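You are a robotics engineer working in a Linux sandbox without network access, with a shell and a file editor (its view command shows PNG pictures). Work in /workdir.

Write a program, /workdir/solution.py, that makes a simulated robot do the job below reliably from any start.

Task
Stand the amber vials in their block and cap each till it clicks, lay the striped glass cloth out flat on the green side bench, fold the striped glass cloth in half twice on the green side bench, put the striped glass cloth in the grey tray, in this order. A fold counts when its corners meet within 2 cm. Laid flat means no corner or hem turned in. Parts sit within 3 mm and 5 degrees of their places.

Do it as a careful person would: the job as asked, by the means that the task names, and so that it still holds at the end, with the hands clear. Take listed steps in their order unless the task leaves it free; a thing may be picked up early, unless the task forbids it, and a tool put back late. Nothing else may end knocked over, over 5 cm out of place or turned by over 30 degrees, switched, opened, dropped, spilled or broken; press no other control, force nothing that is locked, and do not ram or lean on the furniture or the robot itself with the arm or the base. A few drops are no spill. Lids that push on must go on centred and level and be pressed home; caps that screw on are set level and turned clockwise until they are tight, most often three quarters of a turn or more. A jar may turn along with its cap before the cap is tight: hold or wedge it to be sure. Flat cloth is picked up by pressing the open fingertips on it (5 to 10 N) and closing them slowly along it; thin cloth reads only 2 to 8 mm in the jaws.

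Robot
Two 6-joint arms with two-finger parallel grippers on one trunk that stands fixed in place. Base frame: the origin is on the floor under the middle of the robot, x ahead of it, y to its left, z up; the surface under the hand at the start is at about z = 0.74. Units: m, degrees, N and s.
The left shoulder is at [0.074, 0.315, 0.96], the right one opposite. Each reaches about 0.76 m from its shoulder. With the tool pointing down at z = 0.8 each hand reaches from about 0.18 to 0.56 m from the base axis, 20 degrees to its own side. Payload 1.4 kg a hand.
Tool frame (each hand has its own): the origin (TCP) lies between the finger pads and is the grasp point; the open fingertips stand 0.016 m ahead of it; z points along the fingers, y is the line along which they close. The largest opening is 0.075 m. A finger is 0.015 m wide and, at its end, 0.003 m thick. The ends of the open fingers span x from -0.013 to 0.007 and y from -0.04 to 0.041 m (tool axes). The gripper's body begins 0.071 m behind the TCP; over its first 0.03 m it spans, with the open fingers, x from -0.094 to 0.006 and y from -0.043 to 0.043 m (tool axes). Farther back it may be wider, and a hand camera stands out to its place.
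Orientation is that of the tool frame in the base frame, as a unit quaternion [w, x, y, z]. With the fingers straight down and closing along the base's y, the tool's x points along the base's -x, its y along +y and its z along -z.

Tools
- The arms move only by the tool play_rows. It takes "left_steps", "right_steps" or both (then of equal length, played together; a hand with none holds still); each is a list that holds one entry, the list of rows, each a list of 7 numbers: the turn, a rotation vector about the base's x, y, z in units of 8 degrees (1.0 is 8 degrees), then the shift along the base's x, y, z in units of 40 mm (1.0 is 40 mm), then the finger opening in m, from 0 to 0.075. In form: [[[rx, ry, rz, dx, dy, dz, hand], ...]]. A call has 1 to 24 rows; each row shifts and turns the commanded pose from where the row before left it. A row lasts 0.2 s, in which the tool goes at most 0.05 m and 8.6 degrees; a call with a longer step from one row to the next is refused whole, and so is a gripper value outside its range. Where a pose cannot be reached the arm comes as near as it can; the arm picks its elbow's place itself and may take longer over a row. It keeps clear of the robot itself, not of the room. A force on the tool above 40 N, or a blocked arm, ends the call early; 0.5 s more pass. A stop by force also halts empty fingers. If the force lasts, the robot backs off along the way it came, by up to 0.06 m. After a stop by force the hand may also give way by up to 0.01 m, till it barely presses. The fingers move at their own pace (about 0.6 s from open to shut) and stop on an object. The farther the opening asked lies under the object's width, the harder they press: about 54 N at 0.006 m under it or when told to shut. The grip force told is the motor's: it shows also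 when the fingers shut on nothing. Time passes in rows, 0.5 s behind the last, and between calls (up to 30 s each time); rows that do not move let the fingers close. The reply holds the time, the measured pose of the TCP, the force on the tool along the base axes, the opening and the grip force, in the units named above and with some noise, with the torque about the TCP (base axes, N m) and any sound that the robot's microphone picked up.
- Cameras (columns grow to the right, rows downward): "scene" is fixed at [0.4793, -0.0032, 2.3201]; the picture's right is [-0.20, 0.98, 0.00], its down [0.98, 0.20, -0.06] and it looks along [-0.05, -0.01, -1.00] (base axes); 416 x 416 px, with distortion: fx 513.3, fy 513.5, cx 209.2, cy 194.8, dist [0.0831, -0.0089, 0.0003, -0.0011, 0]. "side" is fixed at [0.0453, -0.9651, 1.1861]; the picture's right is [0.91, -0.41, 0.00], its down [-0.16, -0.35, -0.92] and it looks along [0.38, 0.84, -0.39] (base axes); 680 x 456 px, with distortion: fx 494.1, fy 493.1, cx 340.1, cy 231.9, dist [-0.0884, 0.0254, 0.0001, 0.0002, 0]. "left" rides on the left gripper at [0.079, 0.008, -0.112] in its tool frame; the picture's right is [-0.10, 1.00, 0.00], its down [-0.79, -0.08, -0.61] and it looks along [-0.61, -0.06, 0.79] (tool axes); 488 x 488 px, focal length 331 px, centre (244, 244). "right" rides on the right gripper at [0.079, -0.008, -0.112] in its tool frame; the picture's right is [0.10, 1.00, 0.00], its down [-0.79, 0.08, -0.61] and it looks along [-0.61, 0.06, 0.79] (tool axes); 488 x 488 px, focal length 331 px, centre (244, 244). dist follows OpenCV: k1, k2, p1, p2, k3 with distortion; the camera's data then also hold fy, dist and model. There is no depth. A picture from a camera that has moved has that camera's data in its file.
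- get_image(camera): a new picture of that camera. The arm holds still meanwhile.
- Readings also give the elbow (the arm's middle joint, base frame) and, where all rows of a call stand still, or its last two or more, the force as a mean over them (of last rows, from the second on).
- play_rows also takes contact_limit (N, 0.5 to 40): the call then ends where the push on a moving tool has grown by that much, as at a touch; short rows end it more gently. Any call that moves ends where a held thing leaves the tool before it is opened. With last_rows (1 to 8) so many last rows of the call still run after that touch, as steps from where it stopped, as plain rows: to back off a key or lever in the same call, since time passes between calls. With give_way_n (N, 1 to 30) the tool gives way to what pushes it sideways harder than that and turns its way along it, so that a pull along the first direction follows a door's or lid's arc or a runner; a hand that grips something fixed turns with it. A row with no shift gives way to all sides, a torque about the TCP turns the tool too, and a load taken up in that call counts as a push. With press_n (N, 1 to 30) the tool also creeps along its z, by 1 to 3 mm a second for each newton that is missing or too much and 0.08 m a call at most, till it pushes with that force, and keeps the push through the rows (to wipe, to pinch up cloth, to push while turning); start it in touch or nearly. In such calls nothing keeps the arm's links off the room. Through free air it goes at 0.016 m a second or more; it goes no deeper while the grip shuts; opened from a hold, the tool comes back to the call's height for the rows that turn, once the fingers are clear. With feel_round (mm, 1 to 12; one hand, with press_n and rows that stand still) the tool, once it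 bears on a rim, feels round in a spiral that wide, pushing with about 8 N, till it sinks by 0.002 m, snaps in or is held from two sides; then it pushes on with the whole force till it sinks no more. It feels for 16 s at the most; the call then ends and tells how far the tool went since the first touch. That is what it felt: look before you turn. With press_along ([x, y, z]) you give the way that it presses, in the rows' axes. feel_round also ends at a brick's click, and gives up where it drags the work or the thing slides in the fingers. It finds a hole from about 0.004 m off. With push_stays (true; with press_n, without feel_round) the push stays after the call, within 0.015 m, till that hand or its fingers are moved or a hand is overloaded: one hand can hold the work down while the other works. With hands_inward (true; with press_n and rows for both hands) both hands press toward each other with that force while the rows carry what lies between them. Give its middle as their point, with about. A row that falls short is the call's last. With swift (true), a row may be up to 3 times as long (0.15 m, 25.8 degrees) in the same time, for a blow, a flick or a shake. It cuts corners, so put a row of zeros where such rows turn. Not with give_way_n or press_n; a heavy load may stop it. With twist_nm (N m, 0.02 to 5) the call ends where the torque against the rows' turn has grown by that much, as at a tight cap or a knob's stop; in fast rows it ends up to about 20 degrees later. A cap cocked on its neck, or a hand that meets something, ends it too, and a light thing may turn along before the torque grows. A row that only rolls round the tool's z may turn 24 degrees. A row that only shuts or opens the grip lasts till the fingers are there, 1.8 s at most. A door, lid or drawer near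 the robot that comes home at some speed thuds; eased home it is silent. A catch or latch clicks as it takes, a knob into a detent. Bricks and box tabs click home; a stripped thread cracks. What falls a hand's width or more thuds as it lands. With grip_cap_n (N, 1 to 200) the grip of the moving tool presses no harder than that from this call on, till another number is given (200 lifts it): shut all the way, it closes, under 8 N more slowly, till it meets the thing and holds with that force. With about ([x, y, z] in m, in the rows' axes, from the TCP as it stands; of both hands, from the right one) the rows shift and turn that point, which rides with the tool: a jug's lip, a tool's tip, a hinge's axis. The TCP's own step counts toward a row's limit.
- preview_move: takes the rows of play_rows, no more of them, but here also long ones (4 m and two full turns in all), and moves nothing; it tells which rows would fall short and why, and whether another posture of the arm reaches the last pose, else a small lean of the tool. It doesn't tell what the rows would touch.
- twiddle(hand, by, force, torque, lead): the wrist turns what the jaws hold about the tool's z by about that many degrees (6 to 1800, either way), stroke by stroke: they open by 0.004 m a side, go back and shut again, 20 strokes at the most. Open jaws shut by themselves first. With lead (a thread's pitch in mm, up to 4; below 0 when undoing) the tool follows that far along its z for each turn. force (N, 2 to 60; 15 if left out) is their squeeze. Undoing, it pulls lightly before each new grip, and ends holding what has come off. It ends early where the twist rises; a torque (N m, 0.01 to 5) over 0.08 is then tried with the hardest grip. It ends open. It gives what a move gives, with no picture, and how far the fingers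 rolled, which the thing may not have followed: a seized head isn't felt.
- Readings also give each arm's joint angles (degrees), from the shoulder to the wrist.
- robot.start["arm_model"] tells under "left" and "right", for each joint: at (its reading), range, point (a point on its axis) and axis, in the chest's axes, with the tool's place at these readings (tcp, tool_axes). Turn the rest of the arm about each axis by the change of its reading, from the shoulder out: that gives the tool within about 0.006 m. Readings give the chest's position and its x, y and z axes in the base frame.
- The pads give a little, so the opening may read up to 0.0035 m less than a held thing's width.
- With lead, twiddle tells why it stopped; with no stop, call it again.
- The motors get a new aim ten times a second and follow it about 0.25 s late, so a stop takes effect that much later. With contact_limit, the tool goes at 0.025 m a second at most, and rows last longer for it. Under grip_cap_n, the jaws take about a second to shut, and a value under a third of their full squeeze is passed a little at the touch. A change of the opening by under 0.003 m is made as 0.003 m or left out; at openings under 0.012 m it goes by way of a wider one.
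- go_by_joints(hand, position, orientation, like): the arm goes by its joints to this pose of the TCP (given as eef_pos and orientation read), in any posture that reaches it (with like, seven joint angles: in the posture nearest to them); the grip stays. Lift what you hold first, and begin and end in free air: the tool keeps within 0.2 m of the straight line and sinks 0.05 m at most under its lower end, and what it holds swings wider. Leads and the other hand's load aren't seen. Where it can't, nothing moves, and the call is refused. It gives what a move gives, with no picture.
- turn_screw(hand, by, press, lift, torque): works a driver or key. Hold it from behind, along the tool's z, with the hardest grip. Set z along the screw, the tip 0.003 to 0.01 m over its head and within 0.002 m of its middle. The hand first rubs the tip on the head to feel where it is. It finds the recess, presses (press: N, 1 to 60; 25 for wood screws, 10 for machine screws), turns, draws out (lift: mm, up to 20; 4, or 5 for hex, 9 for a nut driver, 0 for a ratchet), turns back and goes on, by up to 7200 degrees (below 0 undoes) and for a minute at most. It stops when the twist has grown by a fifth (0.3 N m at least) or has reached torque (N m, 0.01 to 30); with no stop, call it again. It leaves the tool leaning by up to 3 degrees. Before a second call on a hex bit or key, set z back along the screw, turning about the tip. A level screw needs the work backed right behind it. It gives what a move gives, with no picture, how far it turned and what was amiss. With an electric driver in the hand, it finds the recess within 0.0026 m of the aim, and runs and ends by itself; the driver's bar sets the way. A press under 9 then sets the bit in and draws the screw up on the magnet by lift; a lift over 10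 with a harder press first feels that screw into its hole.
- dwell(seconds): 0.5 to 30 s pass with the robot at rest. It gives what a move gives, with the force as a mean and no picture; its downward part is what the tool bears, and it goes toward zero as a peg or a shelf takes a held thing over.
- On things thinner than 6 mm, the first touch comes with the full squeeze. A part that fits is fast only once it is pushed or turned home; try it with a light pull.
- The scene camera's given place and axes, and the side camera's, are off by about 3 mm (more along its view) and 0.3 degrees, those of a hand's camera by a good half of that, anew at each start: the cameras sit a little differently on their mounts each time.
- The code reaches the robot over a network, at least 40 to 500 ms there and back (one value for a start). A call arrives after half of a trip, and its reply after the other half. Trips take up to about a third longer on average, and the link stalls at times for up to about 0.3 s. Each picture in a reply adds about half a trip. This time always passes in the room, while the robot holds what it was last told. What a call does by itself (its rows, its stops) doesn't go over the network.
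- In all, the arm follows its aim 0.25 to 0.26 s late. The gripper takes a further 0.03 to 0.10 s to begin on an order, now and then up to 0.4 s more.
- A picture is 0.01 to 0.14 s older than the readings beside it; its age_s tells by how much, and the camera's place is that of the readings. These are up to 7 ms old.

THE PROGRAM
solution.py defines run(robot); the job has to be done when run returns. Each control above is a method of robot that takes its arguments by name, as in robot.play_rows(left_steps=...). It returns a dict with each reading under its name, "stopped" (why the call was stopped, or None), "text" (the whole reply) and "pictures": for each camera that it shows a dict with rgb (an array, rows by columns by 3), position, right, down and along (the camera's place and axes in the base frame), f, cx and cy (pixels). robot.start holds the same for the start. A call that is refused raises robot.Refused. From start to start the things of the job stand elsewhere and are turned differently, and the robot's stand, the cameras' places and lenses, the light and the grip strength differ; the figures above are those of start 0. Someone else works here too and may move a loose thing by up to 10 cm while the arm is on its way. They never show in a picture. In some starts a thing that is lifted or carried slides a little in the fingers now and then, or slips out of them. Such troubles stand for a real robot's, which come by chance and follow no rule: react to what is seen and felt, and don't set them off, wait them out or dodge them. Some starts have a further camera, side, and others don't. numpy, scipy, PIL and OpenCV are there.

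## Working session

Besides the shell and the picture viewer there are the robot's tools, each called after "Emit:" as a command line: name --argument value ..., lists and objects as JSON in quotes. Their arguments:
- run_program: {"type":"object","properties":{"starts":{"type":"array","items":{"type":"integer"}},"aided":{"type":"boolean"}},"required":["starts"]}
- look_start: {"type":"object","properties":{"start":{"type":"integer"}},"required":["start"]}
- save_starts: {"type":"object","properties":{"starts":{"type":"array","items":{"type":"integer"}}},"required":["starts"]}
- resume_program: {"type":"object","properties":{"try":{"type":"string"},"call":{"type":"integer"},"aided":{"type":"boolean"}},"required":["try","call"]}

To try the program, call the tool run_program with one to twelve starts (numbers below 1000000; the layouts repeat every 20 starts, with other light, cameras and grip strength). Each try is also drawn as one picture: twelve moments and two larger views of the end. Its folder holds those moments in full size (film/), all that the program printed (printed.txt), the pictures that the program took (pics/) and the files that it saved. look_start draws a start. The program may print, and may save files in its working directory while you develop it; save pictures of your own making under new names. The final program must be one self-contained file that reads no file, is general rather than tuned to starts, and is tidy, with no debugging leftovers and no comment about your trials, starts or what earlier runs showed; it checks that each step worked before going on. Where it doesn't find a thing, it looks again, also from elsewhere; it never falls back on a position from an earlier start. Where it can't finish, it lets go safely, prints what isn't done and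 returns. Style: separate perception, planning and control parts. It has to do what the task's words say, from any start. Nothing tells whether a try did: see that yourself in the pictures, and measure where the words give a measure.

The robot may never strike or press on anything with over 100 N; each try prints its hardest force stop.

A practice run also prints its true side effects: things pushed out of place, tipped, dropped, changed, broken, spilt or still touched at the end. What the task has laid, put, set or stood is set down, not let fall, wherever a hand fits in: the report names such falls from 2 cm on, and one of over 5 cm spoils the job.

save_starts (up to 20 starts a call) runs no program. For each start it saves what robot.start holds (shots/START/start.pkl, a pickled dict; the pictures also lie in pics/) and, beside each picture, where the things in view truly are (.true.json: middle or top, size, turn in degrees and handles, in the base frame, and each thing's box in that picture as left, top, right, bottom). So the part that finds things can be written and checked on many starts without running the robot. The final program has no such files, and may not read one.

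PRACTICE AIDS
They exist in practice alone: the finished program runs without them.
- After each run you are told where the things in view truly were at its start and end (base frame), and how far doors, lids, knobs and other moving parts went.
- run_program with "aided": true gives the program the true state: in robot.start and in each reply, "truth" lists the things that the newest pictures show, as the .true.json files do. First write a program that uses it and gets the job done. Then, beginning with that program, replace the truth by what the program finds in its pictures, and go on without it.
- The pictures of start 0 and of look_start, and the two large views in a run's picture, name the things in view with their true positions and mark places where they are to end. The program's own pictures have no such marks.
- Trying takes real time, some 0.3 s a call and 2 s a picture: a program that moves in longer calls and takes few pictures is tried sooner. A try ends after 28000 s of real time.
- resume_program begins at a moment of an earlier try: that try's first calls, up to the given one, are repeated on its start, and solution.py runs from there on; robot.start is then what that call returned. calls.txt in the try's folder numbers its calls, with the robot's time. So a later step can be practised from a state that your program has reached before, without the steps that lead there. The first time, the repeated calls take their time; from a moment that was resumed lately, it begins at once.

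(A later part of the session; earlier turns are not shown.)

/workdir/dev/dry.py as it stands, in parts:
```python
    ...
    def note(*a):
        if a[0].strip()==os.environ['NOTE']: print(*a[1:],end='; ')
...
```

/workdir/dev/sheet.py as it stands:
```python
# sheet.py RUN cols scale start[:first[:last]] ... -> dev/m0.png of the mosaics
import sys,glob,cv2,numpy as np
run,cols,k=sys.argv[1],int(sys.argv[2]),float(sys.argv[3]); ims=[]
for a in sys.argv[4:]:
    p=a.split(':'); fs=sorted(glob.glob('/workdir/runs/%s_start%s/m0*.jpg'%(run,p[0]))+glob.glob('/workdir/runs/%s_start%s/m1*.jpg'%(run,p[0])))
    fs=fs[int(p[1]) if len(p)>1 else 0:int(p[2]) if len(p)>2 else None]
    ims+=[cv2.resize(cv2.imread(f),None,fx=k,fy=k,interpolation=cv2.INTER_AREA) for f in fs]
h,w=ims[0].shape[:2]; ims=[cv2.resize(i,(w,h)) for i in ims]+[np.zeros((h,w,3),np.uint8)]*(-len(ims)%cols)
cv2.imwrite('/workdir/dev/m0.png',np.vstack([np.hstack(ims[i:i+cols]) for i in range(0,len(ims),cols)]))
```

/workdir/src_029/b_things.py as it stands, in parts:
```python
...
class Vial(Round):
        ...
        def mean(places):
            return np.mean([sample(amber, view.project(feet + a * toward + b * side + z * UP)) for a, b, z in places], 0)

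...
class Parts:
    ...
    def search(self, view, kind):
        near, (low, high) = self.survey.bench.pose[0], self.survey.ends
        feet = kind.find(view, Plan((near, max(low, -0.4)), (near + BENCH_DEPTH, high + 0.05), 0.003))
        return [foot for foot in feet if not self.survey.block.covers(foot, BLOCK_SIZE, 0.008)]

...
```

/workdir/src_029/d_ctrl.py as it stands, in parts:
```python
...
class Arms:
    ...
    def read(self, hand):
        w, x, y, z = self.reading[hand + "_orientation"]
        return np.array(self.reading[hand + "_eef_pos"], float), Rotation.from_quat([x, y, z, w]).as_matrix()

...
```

View /workdir/dev/m1.png

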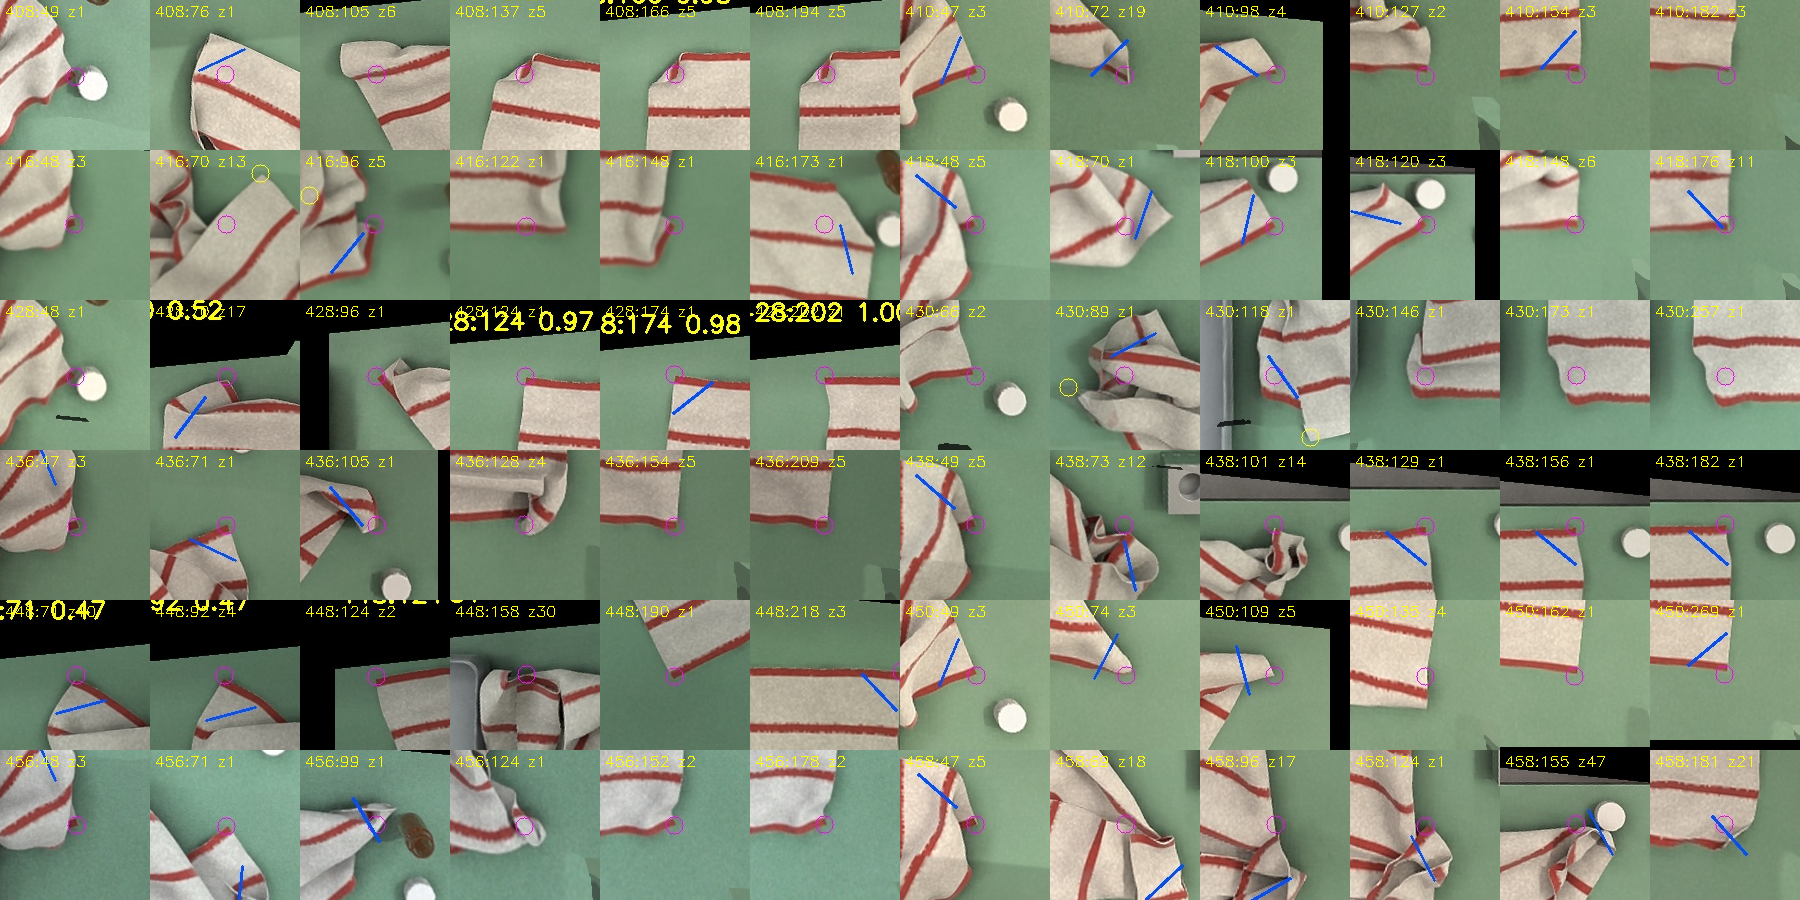

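View /workdir/dev/m0.png

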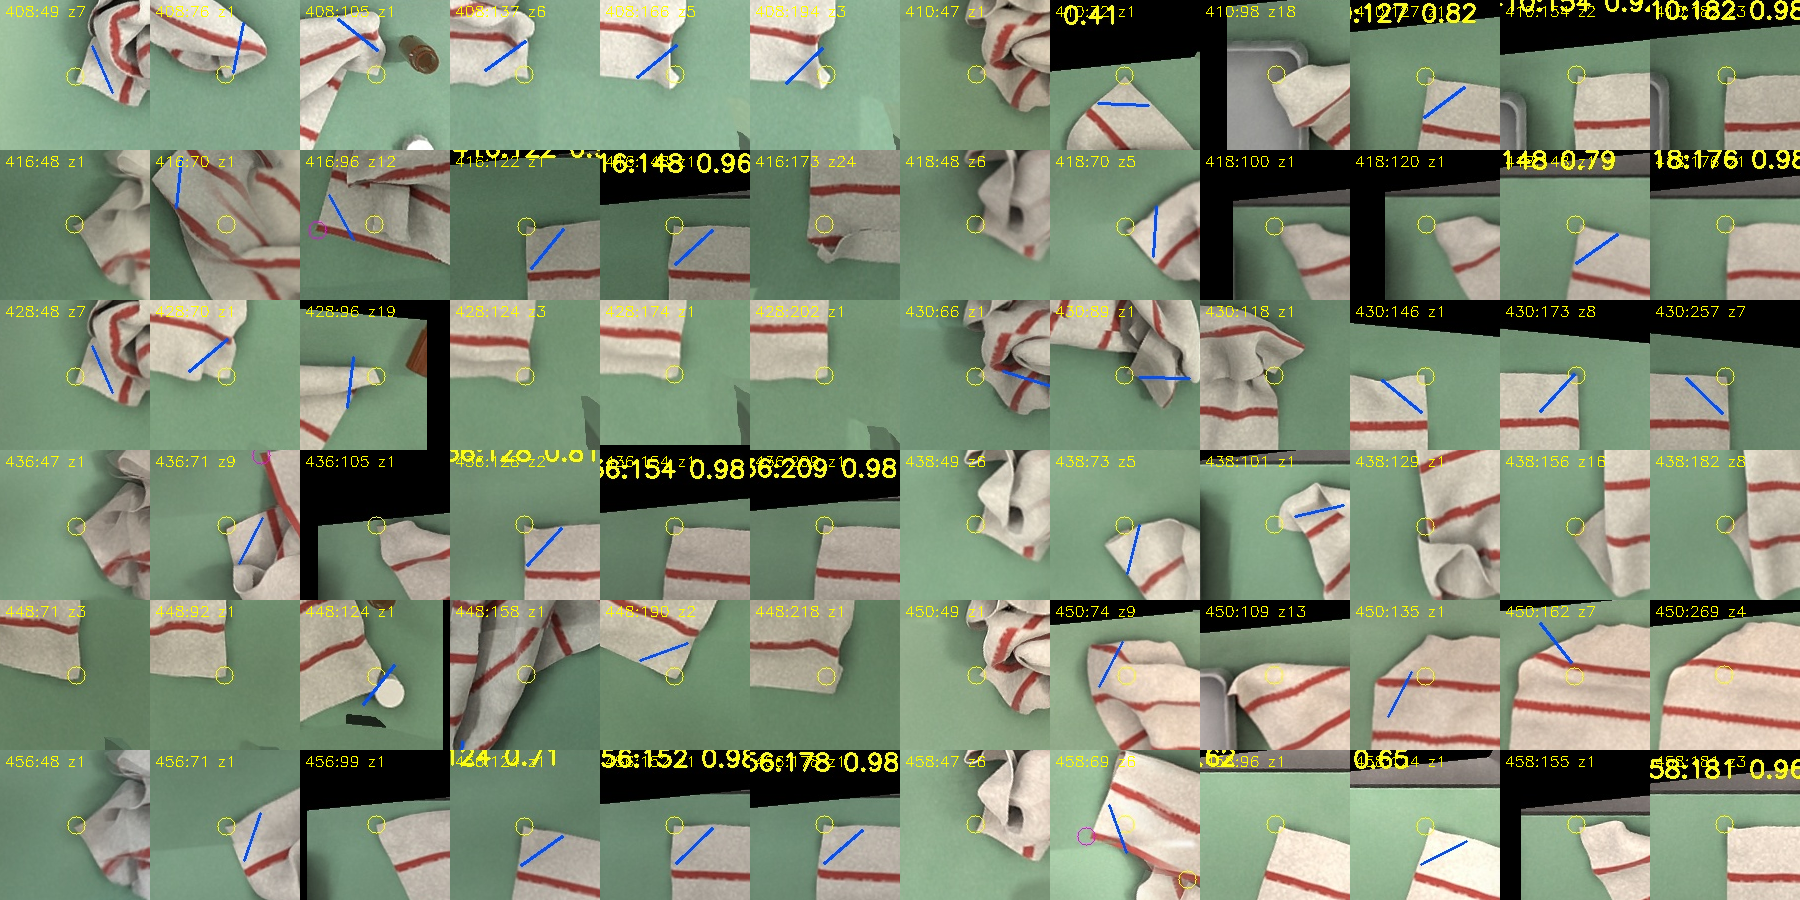

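```bash
cd /workdir; cat > dev/t_pin.py <<'E'
import re,sys,glob,numpy as np
for run in sys.argv[1:]:
  for d in sorted(glob.glob('/workdir/runs/%s_start*'%run)):
    L=open(d+'/note.txt',errors='ignore').read().split('\n'); out=[]
    for l in L:
        if l.startswith('FOLD 1'): break
        if l.startswith('T look'): n=l.split()[3]
        elif l.startswith('V '): v=eval(l.split(' ',2)[2]); out.append('#%s %s m%s'%(n,l.split()[1][0],'/'.join('%.1f'%m for m in v['m'])))
        elif out and l.startswith('  lifted'): out[-1]+=' '+'/'.join('%.1f'%(float(x)*1e3) for x in re.findall(r'0\.\d+',l))
    print(d[-3:],' | '.join(out[:5]))
E
python3 dev/t_pin.py 029 030; python3 dev/sheet.py 027 8 0.36 300:0:8 301:0:8 302:0:8 304:0:8 305:0:8 306:0:8 308:0:8; ls runs | grep 027
```

```text
348 #50 h m0.5 1.6 | #76 p m-0.5/0.0 1.8/2.3 | #103 e m0.9/0.5 2.1/2.1 | #181 e m0.9/0.9 2.1/2.1 | #308 e m0.8/0.9 2.1/2.1
350 #47 h m0.6 2.1 | #71 p m0.4/0.7 4.9/1.9 | #99 e m0.0/0.9 3.6/2.3 | #214 e m0.9/0.5 2.3/1.5 | #242 e m0.8/1.0 0.0/3.2
356 #48 h m-0.1 2.1 | #72 p m0.2/0.0 3.0/4.1 | #100 e m0.5/0.9 2.3/2.5 | #127 e m0.9/0.8 2.3/1.2 | #159 p m0.0/0.8 3.9/2.8
358 #49 h m0.1 2.0 | #72 p m0.8/0.0 4.4/2.8 | #101 e m0.0/0.9 4.4/2.4 | #133 e m0.0/0.9 2.4/2.0 | #162 e m0.0/0.9 2.4/2.0
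368 #50 h m0.5 0.0 | #67 h m0.0 4.0 | #91 p m0.0/0.0 3.6/2.3 | #119 e m-0.3/1.0 3.6/2.3 | #229 e m0.8/0.9 1.4/2.2
370 #47 h m0.6 | #66 h m0.0 3.3 | #90 e m0.0/0.8 4.1/2.2 | #118 p m-1.0/0.4 0.0/2.2 | #137 p m0.0/0.0 3.7/3.7
376 #48 h m0.6 2.1 | #72 e m0.9/-0.3 2.4/6.3 | #202 e m0.9/0.6 2.1/2.4 | #229 e m0.9/0.3 2.4/2.4 | #256 e m0.9/0.9 2.1/2.1
378 #47 h m0.0 2.2 | #70 p m0.7/-0.0 5.6/2.2 | #97 p m-0.1/1.0 4.4/1.9 | #124 e m0.0/0.9 2.2/2.6 | #152 e m0.9/0.9 2.2/1.9
388 #48 h m0.4 1.9 | #71 p m0.9/-0.3 1.9/4.2 | #98 e m-0.8/0.9 2.9/2.9 | #128 e m0.0/0.9 3.4/2.9 | #154 p m0.0/0.5 2.6/2.2
390 #47 h m0.6 0.0 | #65 h m0.6 2.6 | #88 p m0.0/0.7 2.1/2.1 | #115 e m0.0/0.9 3.4/2.6 | #143 e m0.9/0.9 2.6/2.1
396 #48 h m0.0 2.0 | #72 e m-1.3/0.9 2.2/2.2 | #99 e m0.7/0.9 1.8/2.0 | #129 e m0.0/0.9 2.0/2.7 | #157 e m0.9/0.8 2.2/2.0
398 #47 h m0.1 2.1 | #74 p m0.9/0.8 5.1/4.2 | #99 p m0.4/0.9 6.7/2.1 | #127 h m0.0 6.3 | #154 p m0.0/-0.8 3.6/2.7
408 #49 h m0.5 1.4 | #76 e m0.0/0.8 3.4/4.0 | #105 e m-0.1/0.9 2.7/2.3 | #137 e m0.4/0.9 2.2/2.5 | #166 e m0.8/0.9 2.5/2.5
410 #47 h m0.6 2.5 | #72 p m0.0/0.9 2.5/2.2 | #98 e m0.0/0.9 2.5/2.5 | #127 e m0.4/0.9 2.5/2.2 | #154 e m0.8/0.9 2.2/2.5
416 #48 h m-0.2 2.3 | #70 p m-0.0/0.6 6.7/3.0 | #96 e m0.2/0.7 2.7/2.5 | #122 e m0.8/0.9 2.1/1.9 | #148 e m0.9/0.9 2.5/1.9
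418 #48 h m0.1 1.8 | #70 p m0.5/0.6 7.2/2.0 | #100 e m0.5/1.0 0.0/2.6 | #120 e m0.0/0.9 3.0/2.6 | #148 e m0.9/0.9 2.4/2.0
428 #48 h m0.5 1.5 | #70 p m0.4/0.2 2.0/2.2 | #96 e m0.0/1.0 2.7/2.2 | #174 e m0.9/0.9 2.1/2.0
430 #47 h m0.6 | #66 h m-0.1 3.7 | #89 p m-0.2/-0.5 3.3/4.0 | #118 e m0.9/0.0 2.4/1.9 | #146 e m0.9/0.6 2.5/3.2
436 #47 h m0.0 2.4 | #71 p m0.8/0.6 2.0/2.4 | #105 e m0.0/1.0 6.1/1.7 | #128 e m0.9/0.9 2.7/2.0
438 #49 h m0.1 1.9 | #73 p m0.3/0.5 3.9/2.5 | #101 e m0.9/-1.1 2.5/1.9 | #129 e m0.9/0.9 2.4/2.5 | #156 e m0.9/0.7 1.9/2.4
448 #48 h m0.4 2.2 | #71 e m0.0/0.7 2.9/0.0 | #92 e m0.1/0.7 2.9/2.6 | #124 e m0.0/0.9 26.6/2.2 | #158 p m0.4/0.0 3.2/3.8
450 #49 h m0.6 2.2 | #74 p m0.0/0.3 2.5/2.8 | #109 e m0.0/0.9 2.4/2.2 | #135 e m0.9/0.0 2.4/2.0 | #269 e m0.9/1.0 2.1/2.1
456 #48 h m0.0 2.2 | #71 p m-0.1/0.8 2.9/2.0 | #99 e m0.0/1.0 4.9/2.6 | #124 e m-0.6/0.9 2.5/1.9 | #152 e m0.9/0.9 2.3/2.4
458 #47 h m0.1 2.0 | #69 e m0.5/0.7 3.4/2.4 | #96 e m-0.0/0.8 3.4/2.4 | #124 e m-0.3/0.9 3.1/2.0 | #155 e m0.0/0.9 3.1/2.4
027_start300
027_start301
027_start303
027_start305
027_start306
027_start307
027_start308
027_start310
027_start312
027_start313
027_start316
027_start319
```

```bash
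cd /workdir; python3 dev/sheet.py 027 8 0.36 300:0:8 301:0:8 303:0:8 305:0:8 306:0:8 307:0:8 308:0:8 310:0:8
```

```text
(no output)
```

View /workdir/dev/m0.png

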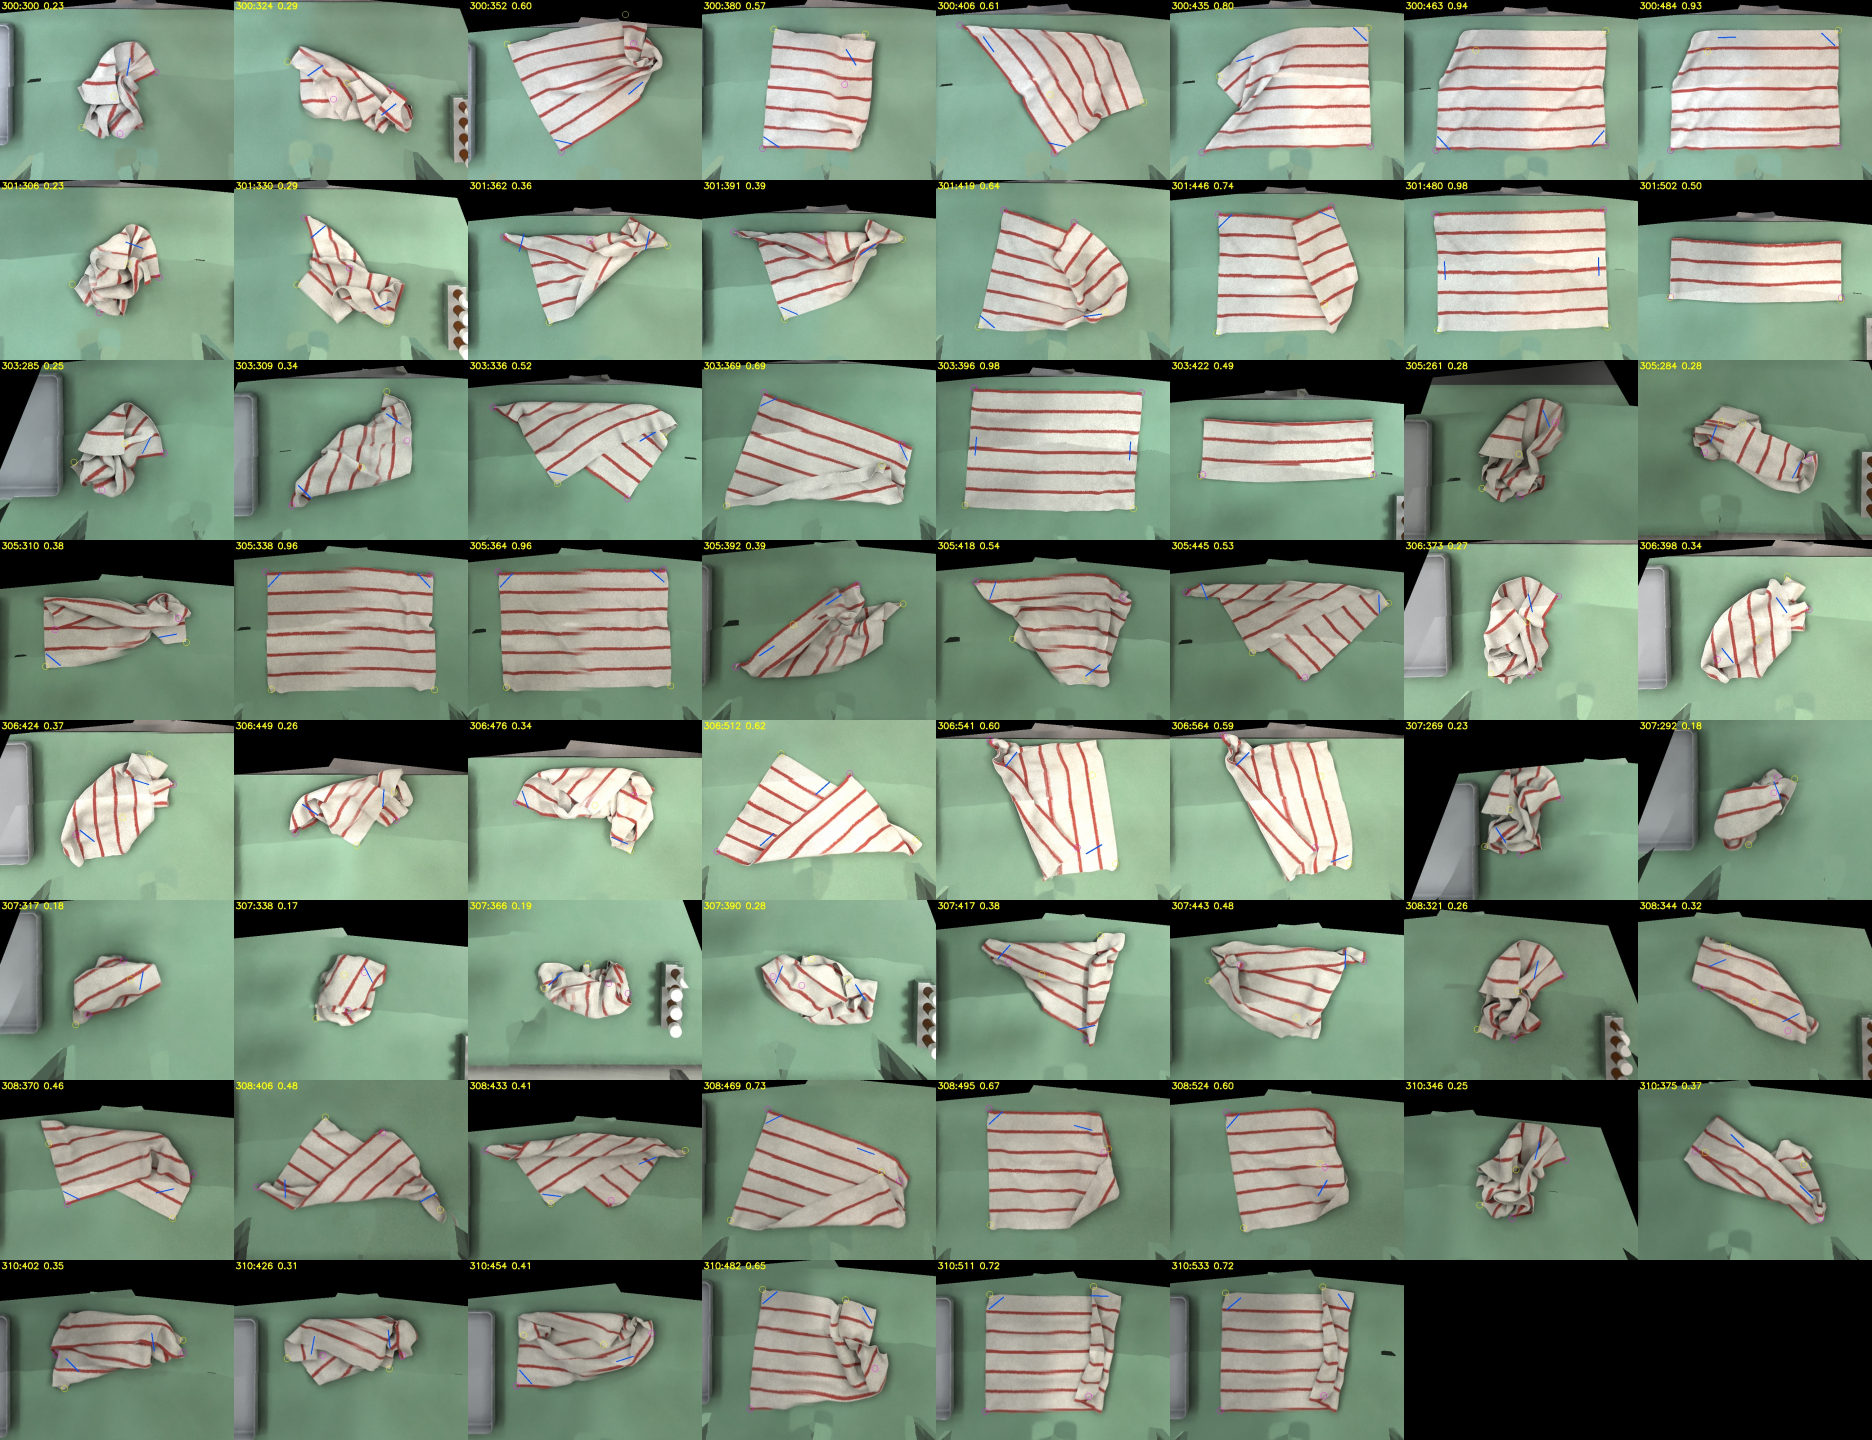

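```bash
cd /workdir; cat > dev/t_f3.py <<'E'
import re,sys,glob,numpy as np
def C(l): return np.array(eval(re.search(r'\[\[.*\]\]',l).group(0)),float)
I=lambda v:str(np.round(v).astype(int).tolist()).replace(' ','')
for run in sys.argv[1:]:
  for d in sorted(glob.glob('/workdir/runs/%s_start*'%run)):
    L=open(d+'/note.txt',errors='ignore').read().split('\n'); cur=None; last=None
    for l in L:
        if l.startswith('FOLD 2'): cur=dict(head=re.sub("[{}':,]",'',l[7:]),b=last,op=None,laid=None,at='')
        if cur and l.startswith('  lifted'): cur['op']=float(re.findall(r'0\.\d+',l)[0])*1e3
        if cur and l.startswith('  nip'): cur['nip']=[np.array(x.split(),float) for x in re.findall(r'\[([^\]]*)\]',l)]
        if cur and l.startswith('  at'): cur['at']=l[4:]
        if cur and l.startswith('T laid') and '[[' in l: cur['laid']=C(l)
        if l.startswith('T look') and '[[' in l:
            last=C(l)
            if cur and 'nip' in cur:
                b=cur['b']; o=np.argsort(b[:,1]); top,bot=o[:2],o[2:]; top=top[np.argsort(b[top,2])]; e,h,s,t=cur['nip'][:4]
                print(d[-12:],'#'+l.split()[3],cur['head'],'op',cur['op'],'edge-c %d hem-c %d'%(e[1]-b[top,1].mean(),h[1]-b[bot,1].mean()),'bottom moved',I((last[bot]-b[bot]).mean(0)[:2]),'top-bottom',I(last[top[0]]-last[bot].mean(0)),I(last[top[1]]-last[bot].mean(0)),'at',cur['at'])
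            cur=None
E
python3 dev/t_f3.py 028 029 030; python3 - <<'E'
import cv2,numpy as np,glob
fs=[]
for s in ('410','428','436'):
    d='/workdir/runs/030_start%s/'%s
    fs+=[glob.glob(d+'s*turned_right.png')[0],glob.glob(d+'s*laid_left.png')[0]]+[sorted(glob.glob(d+'m0*.jpg'))[-3]]+[(glob.glob(d+'s*laid_side.png')+[glob.glob(d+'s*laid_left.png')[0]])[0]]
ims=[cv2.resize(cv2.imread(f)[:,:] if 'jpg' not in f else cv2.imread(f)[75:425,150:500],(440,440)) for f in fs]
cv2.imwrite('/workdir/dev/m0.png',np.vstack([np.hstack(ims[i:i+4]) for i in (0,4,8)]))
E
```

```text
028_start320 #705 lean 55.0 apex 0.13  op 4.0 edge-c 2 hem-c 13 bottom moved [4,0] top-bottom [6,0,22] [2,-6,24] at  [ 0. -0. 10.]
028_start321 #950 lean 55.0 apex 0.17  op 2.6 edge-c -10 hem-c 11 bottom moved [2,-3] top-bottom [-18,-6,11] [2,2,12] at  [ 1.  0. 12.]
028_start322 #663 lean 40.0 apex 0.13  op 3.9 edge-c 1 hem-c 12 bottom moved [3,-2] top-bottom [-4,-3,15] [-2,6,18] at  [-1. -1. 11.]
028_start324 #863 lean 55.0 apex 0.17  op 2.5 edge-c 0 hem-c 17 bottom moved [3,3] top-bottom [0,2,22] [12,4,5] at  [-0. -0.  9.]
028_start326 #824 lean 55.0 apex 0.13  op 7.0 edge-c 1 hem-c 2 bottom moved [2,-8] top-bottom [-20,-20,20] [-8,-2,16] at  [ 1. -1. 12.]
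028_start329 #576 lean 55.0 apex 0.13  op 9.799999999999999 edge-c -9 hem-c -1 bottom moved [4,15] top-bottom [2,-256,3] [-2,-23,1] at  [ 1.  1. 11.]
028_start330 #486 lean 55.0 apex 0.17  op 3.4 edge-c -2 hem-c -1 bottom moved [7,2] top-bottom [-34,-29,38] [-6,-6,20] at  [-3. -2. 12.]
028_start333 #697 lean 55.0 apex 0.13  op 4.1000000000000005 edge-c -4 hem-c 5 bottom moved [0,2] top-bottom [-16,-19,28] [-6,10,3] at  [ 1.  2. 10.]
028_start336 #608 lean 40.0 apex 0.17  op 2.3 edge-c 0 hem-c 16 bottom moved [0,0] top-bottom [-55,-74,12] [-6,16,12] at  [ 1.  2. 12.]
028_start338 #652 lean 55.0 apex 0.13  op 3.4 edge-c 0 hem-c 14 bottom moved [7,5] top-bottom [-11,1,10] [-2,1,8] at  [-0. -0. 12.]
029_start348 #508 apex 0.13 bias 0.014  op 3.6 edge-c -7 hem-c 0 bottom moved [3,13] top-bottom [0,-14,20] [-12,-16,8] at  [ 1. -0. 13.]
029_start356 #306 apex 0.1 bias 0.014  op 2.8 edge-c -3 hem-c 0 bottom moved [-26,7] top-bottom [-30,-48,35] [12,18,0] at  [21. 15. 23.]
029_start370 #541 apex 0.13 bias 0.014  op 2.2 edge-c -3 hem-c -2 bottom moved [4,-1] top-bottom [-17,-12,23] [-14,-14,30] at  [-1. -1. 10.]
030_start410 #228 apex 0.12 bias 0.016  op 3.7 edge-c 2 hem-c 2 bottom moved [-2,0] top-bottom [-6,10,12] [2,16,6] at  [ 1.  1. 12.]
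030_start428 #251 apex 0.12 bias 0.016  op 2.9 edge-c 0 hem-c 3 bottom moved [0,12] top-bottom [-74,-91,8] [-2,7,14] at  [ 3.  1. 13.]
030_start436 #265 apex 0.12 bias 0.016  op 5.4 edge-c 1 hem-c 1 bottom moved [0,-12] top-bottom [-5,24,4] [0,30,2] at  [-0. -3. 14.]
```

View /workdir/dev/m0.png

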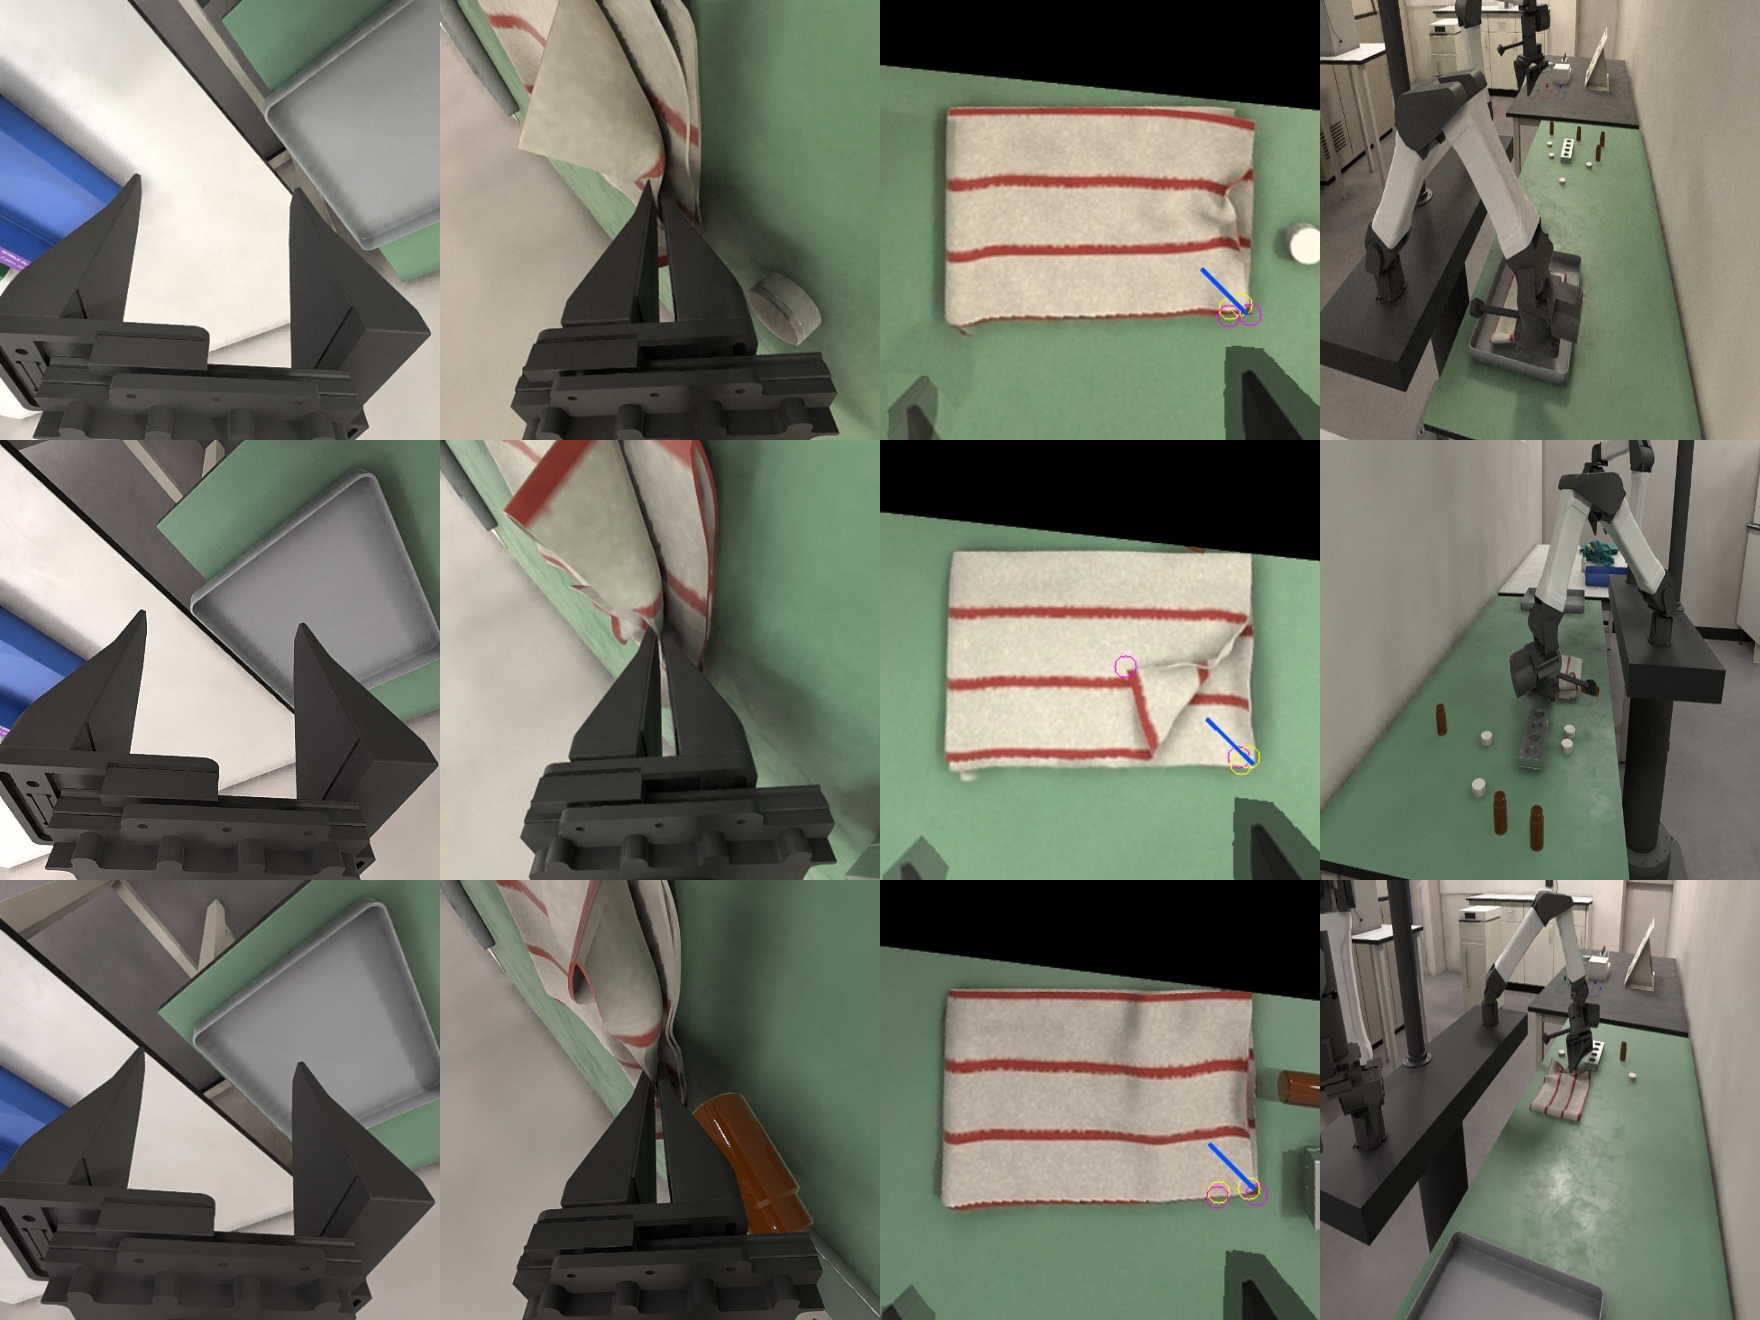

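```bash
cd /workdir; python3 dev/t_f2.py 026 "FOLD 2" | cut -c1-200; grep -n "def fold_across" -A22 src_026/e_ucloth.py; python3 dev/t_f2.py 022 "FOLD 2" | cut -c1-200 | head -60
```

```text
208 #399 FOLD 2 share 0.62 press 16 wide2 0.062 lean2 22.0 [[3.4]]
      before 0-1:[31,12,-1] 3-2:[-4,-1,-3] | up [[67, 12, -212], [51, 4, -190], [59, -11, -213], [24, -19, -223]]
      after  0-1:[20,22,-4] 3-2:[-43,25,0] 0-3:[42,-10,0] 1-2:[-21,-7,4]
216 #359 FOLD 2 share 0.62 press 16 wide2 0.062 lean2 22.0 [[10.5]]
      before 0-1:[5,2,-1] 3-2:[0,0,6] | up [[67, -23, -221], [55, -36, -214], [46, 87, -221], [60, 76, -212]]
      after  0-1:[16,88,-1] 3-2:[44,-19,5] 0-3:[4,-22,-5] 1-2:[32,-129,1]
218 #677 FOLD 2 share 0.5 press 8 wide2 0.075 lean2 22.0 [[3.9]]
      before 0-1:[-10,-37,-29] 3-2:[-15,-21,16] | up [[70, -18, -200], [67, -18, -193], [77, 19, -192], [64, 41, -162]]
      after  0-1:[18,-11,3] 3-2:[-13,-32,16] 0-3:[16,33,-21] 1-2:[-15,12,-8]
230 #235 FOLD 2 share 0.62 press 8 wide2 0.062 lean2 22.0 [[3.3]]
      before 0-1:[-6,-57,7] 3-2:[6,-17,3] | up [[85, -14, -210], [53, 26, -222], [64, 60, -222], [84, 40, -211]]
      after  0-1:[-15,-22,0] 3-2:[15,21,11] 0-3:[-27,-53,-11] 1-2:[3,-10,0]
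238 #258 FOLD 2 share 0.62 press 8 wide2 0.075 lean2 22.0 [[3.2]]
      before 0-1:[9,7,-4] 3-2:[-64,-13,22] | up [[59, -20, -218], [30, -28, -214], [81, -28, -210], [53, 32, -201]]
      after  0-1:[32,-2,0] 3-2:[-57,-3,27] 0-3:[19,0,-27] 1-2:[-70,-1,0]
248 #654 FOLD 2 share 0.62 press 16 wide2 0.075 lean2 22.0 [[4.4]]
      before 0-1:[-3,-3,-1] 3-2:[-63,38,-4] | up [[69, 34, -191], [63, 48, -196], [113, -14, -216], [35, 15, -216]]
      after  0-1:[6,-13,-5] 3-2:[-79,76,5] 0-3:[50,-14,-9] 1-2:[-35,75,1]
250 #400 FOLD 2 share 0.5 press 8 wide2 0.062 lean2 22.0 [[3.2]]
      before 0-1:[9,2,-2] 3-2:[4,-9,1] | up [[74, -32, -210], [69, -1, -212], [65, 48, -226], [71, 27, -210]]
      after  0-1:[30,-17,2] 3-2:[18,-28,2] 0-3:[22,-20,-1] 1-2:[10,-31,-1]
258 #363 FOLD 2 share 0.62 press 8 wide2 0.062 lean2 22.0 [[4.6]]
      before 0-1:[2,4,0] 3-2:[0,-3,9] | up [[77, -32, -223], [73, -31, -224], [78, 15, -222], [78, 19, -218]]
      after  0-1:[0,-8,-1] 3-2:[-2,-7,15] 0-3:[-1,-5,-17] 1-2:[-3,-4,-1]
268 #394 FOLD 2 share 0.62 press 16 wide2 0.062 lean2 22.0 [[9.9]]
      before 0-1:[-4,15,-7] 3-2:[-92,15,-1] | up [[22, 133, -225], [77, 30, -205], [104, -22, -214], [-5, -100, -225]]
      after  0-1:[-142,96,-8] 3-2:[-140,-104,-2] 0-3:[-4,192,0] 1-2:[-2,-8,6]
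270 #455 FOLD 2 share 0.5 press 16 wide2 0.075 lean2 22.0 [[3.7]]
      before 0-1:[-33,-20,-1] 3-2:[9,-15,3] | up [[35, 0, -208], [65, 5, -207], [63, 61, -214], [69, 45, -212]]
      after  0-1:[-18,-7,0] 3-2:[1,-22,10] 0-3:[-28,-23,-10] 1-2:[-9,-38,0]
276 #430 FOLD 2 share 0.5 press 8 wide2 0.075 lean2 22.0 [[5.0]]
      before 0-1:[5,-3,5] 3-2:[-5,-10,19] | up [[27, 10, -195], [54, 3, -218], [35, 49, -218], [26, 46, -210]]
      after  0-1:[-17,-40,-4] 3-2:[-11,-4,14] 0-3:[-7,-50,-14] 1-2:[-1,-14,4]
278 #386 FOLD 2 share 0.5 press 16 wide2 0.062 lean2 22.0 [[5.3]]
      before 0-1:[3,2,1] 3-2:[-6,-16,-2] | up [[78, 5, -206], [7, -25, -224], [72, 23, -218], [67, 23, -202]]
      after  0-1:[68,1,0] 3-2:[-11,-10,2] 0-3:[21,-19,-1] 1-2:[-58,-30,1]
298:    def fold_across(self, quad):
299-        """Lifts the doubled cloth by its middle and lays it down doubled again, the new crease to the right."""
300-        hang = (CLOTH_LENGTH - OPT["wide2"]) / 2
301-        place = self.lift_middle(quad, hang + 0.02)
302-        self.lay_packet(hang, place[4], OPT["lean2"])
303-
304-    def draw_out(self, quad):
305-        ends = {h: quad.end(SIDE[h]) for h in HANDS}
306-        places = {h: bench_place(self.models[h], point + 0.045 * inward, bearing(inward)) for h, (point, inward) in ends.items()}
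307-        self.tips.draw_apart(places, max(CLOTH_LENGTH - norm(ends["left"][0] - ends["right"][0]), 0) / 2 + 0.01)
308-
309-    def lift_packet(self, quad):
310-        tips, scoop = self.tips, Scoop(self.models["right"], *quad.end(-1))
311-        tips.park("left")
312-        tips.scoop("right", scoop)
313-        mark_places({0: scoop.place})
314-        tips.carry({"right": shifted(tips.place("right"), 0.06 * scoop.inward + 0.23 * UP) * (1, 1, 1, 1, 0, 0)}, speed=0.12)
315-        note("  up", np.round(tips.tip("right") * 1e3), self.arms.opening("right")); truth("up", "right")
316-
317-    def stow(self, quad):
318-        """Takes the folded cloth by its last crease and draws it over the tray's rim into the tray."""
319-        tips, tray = self.tips, self.survey.tray
320-        self.tray.find()
```

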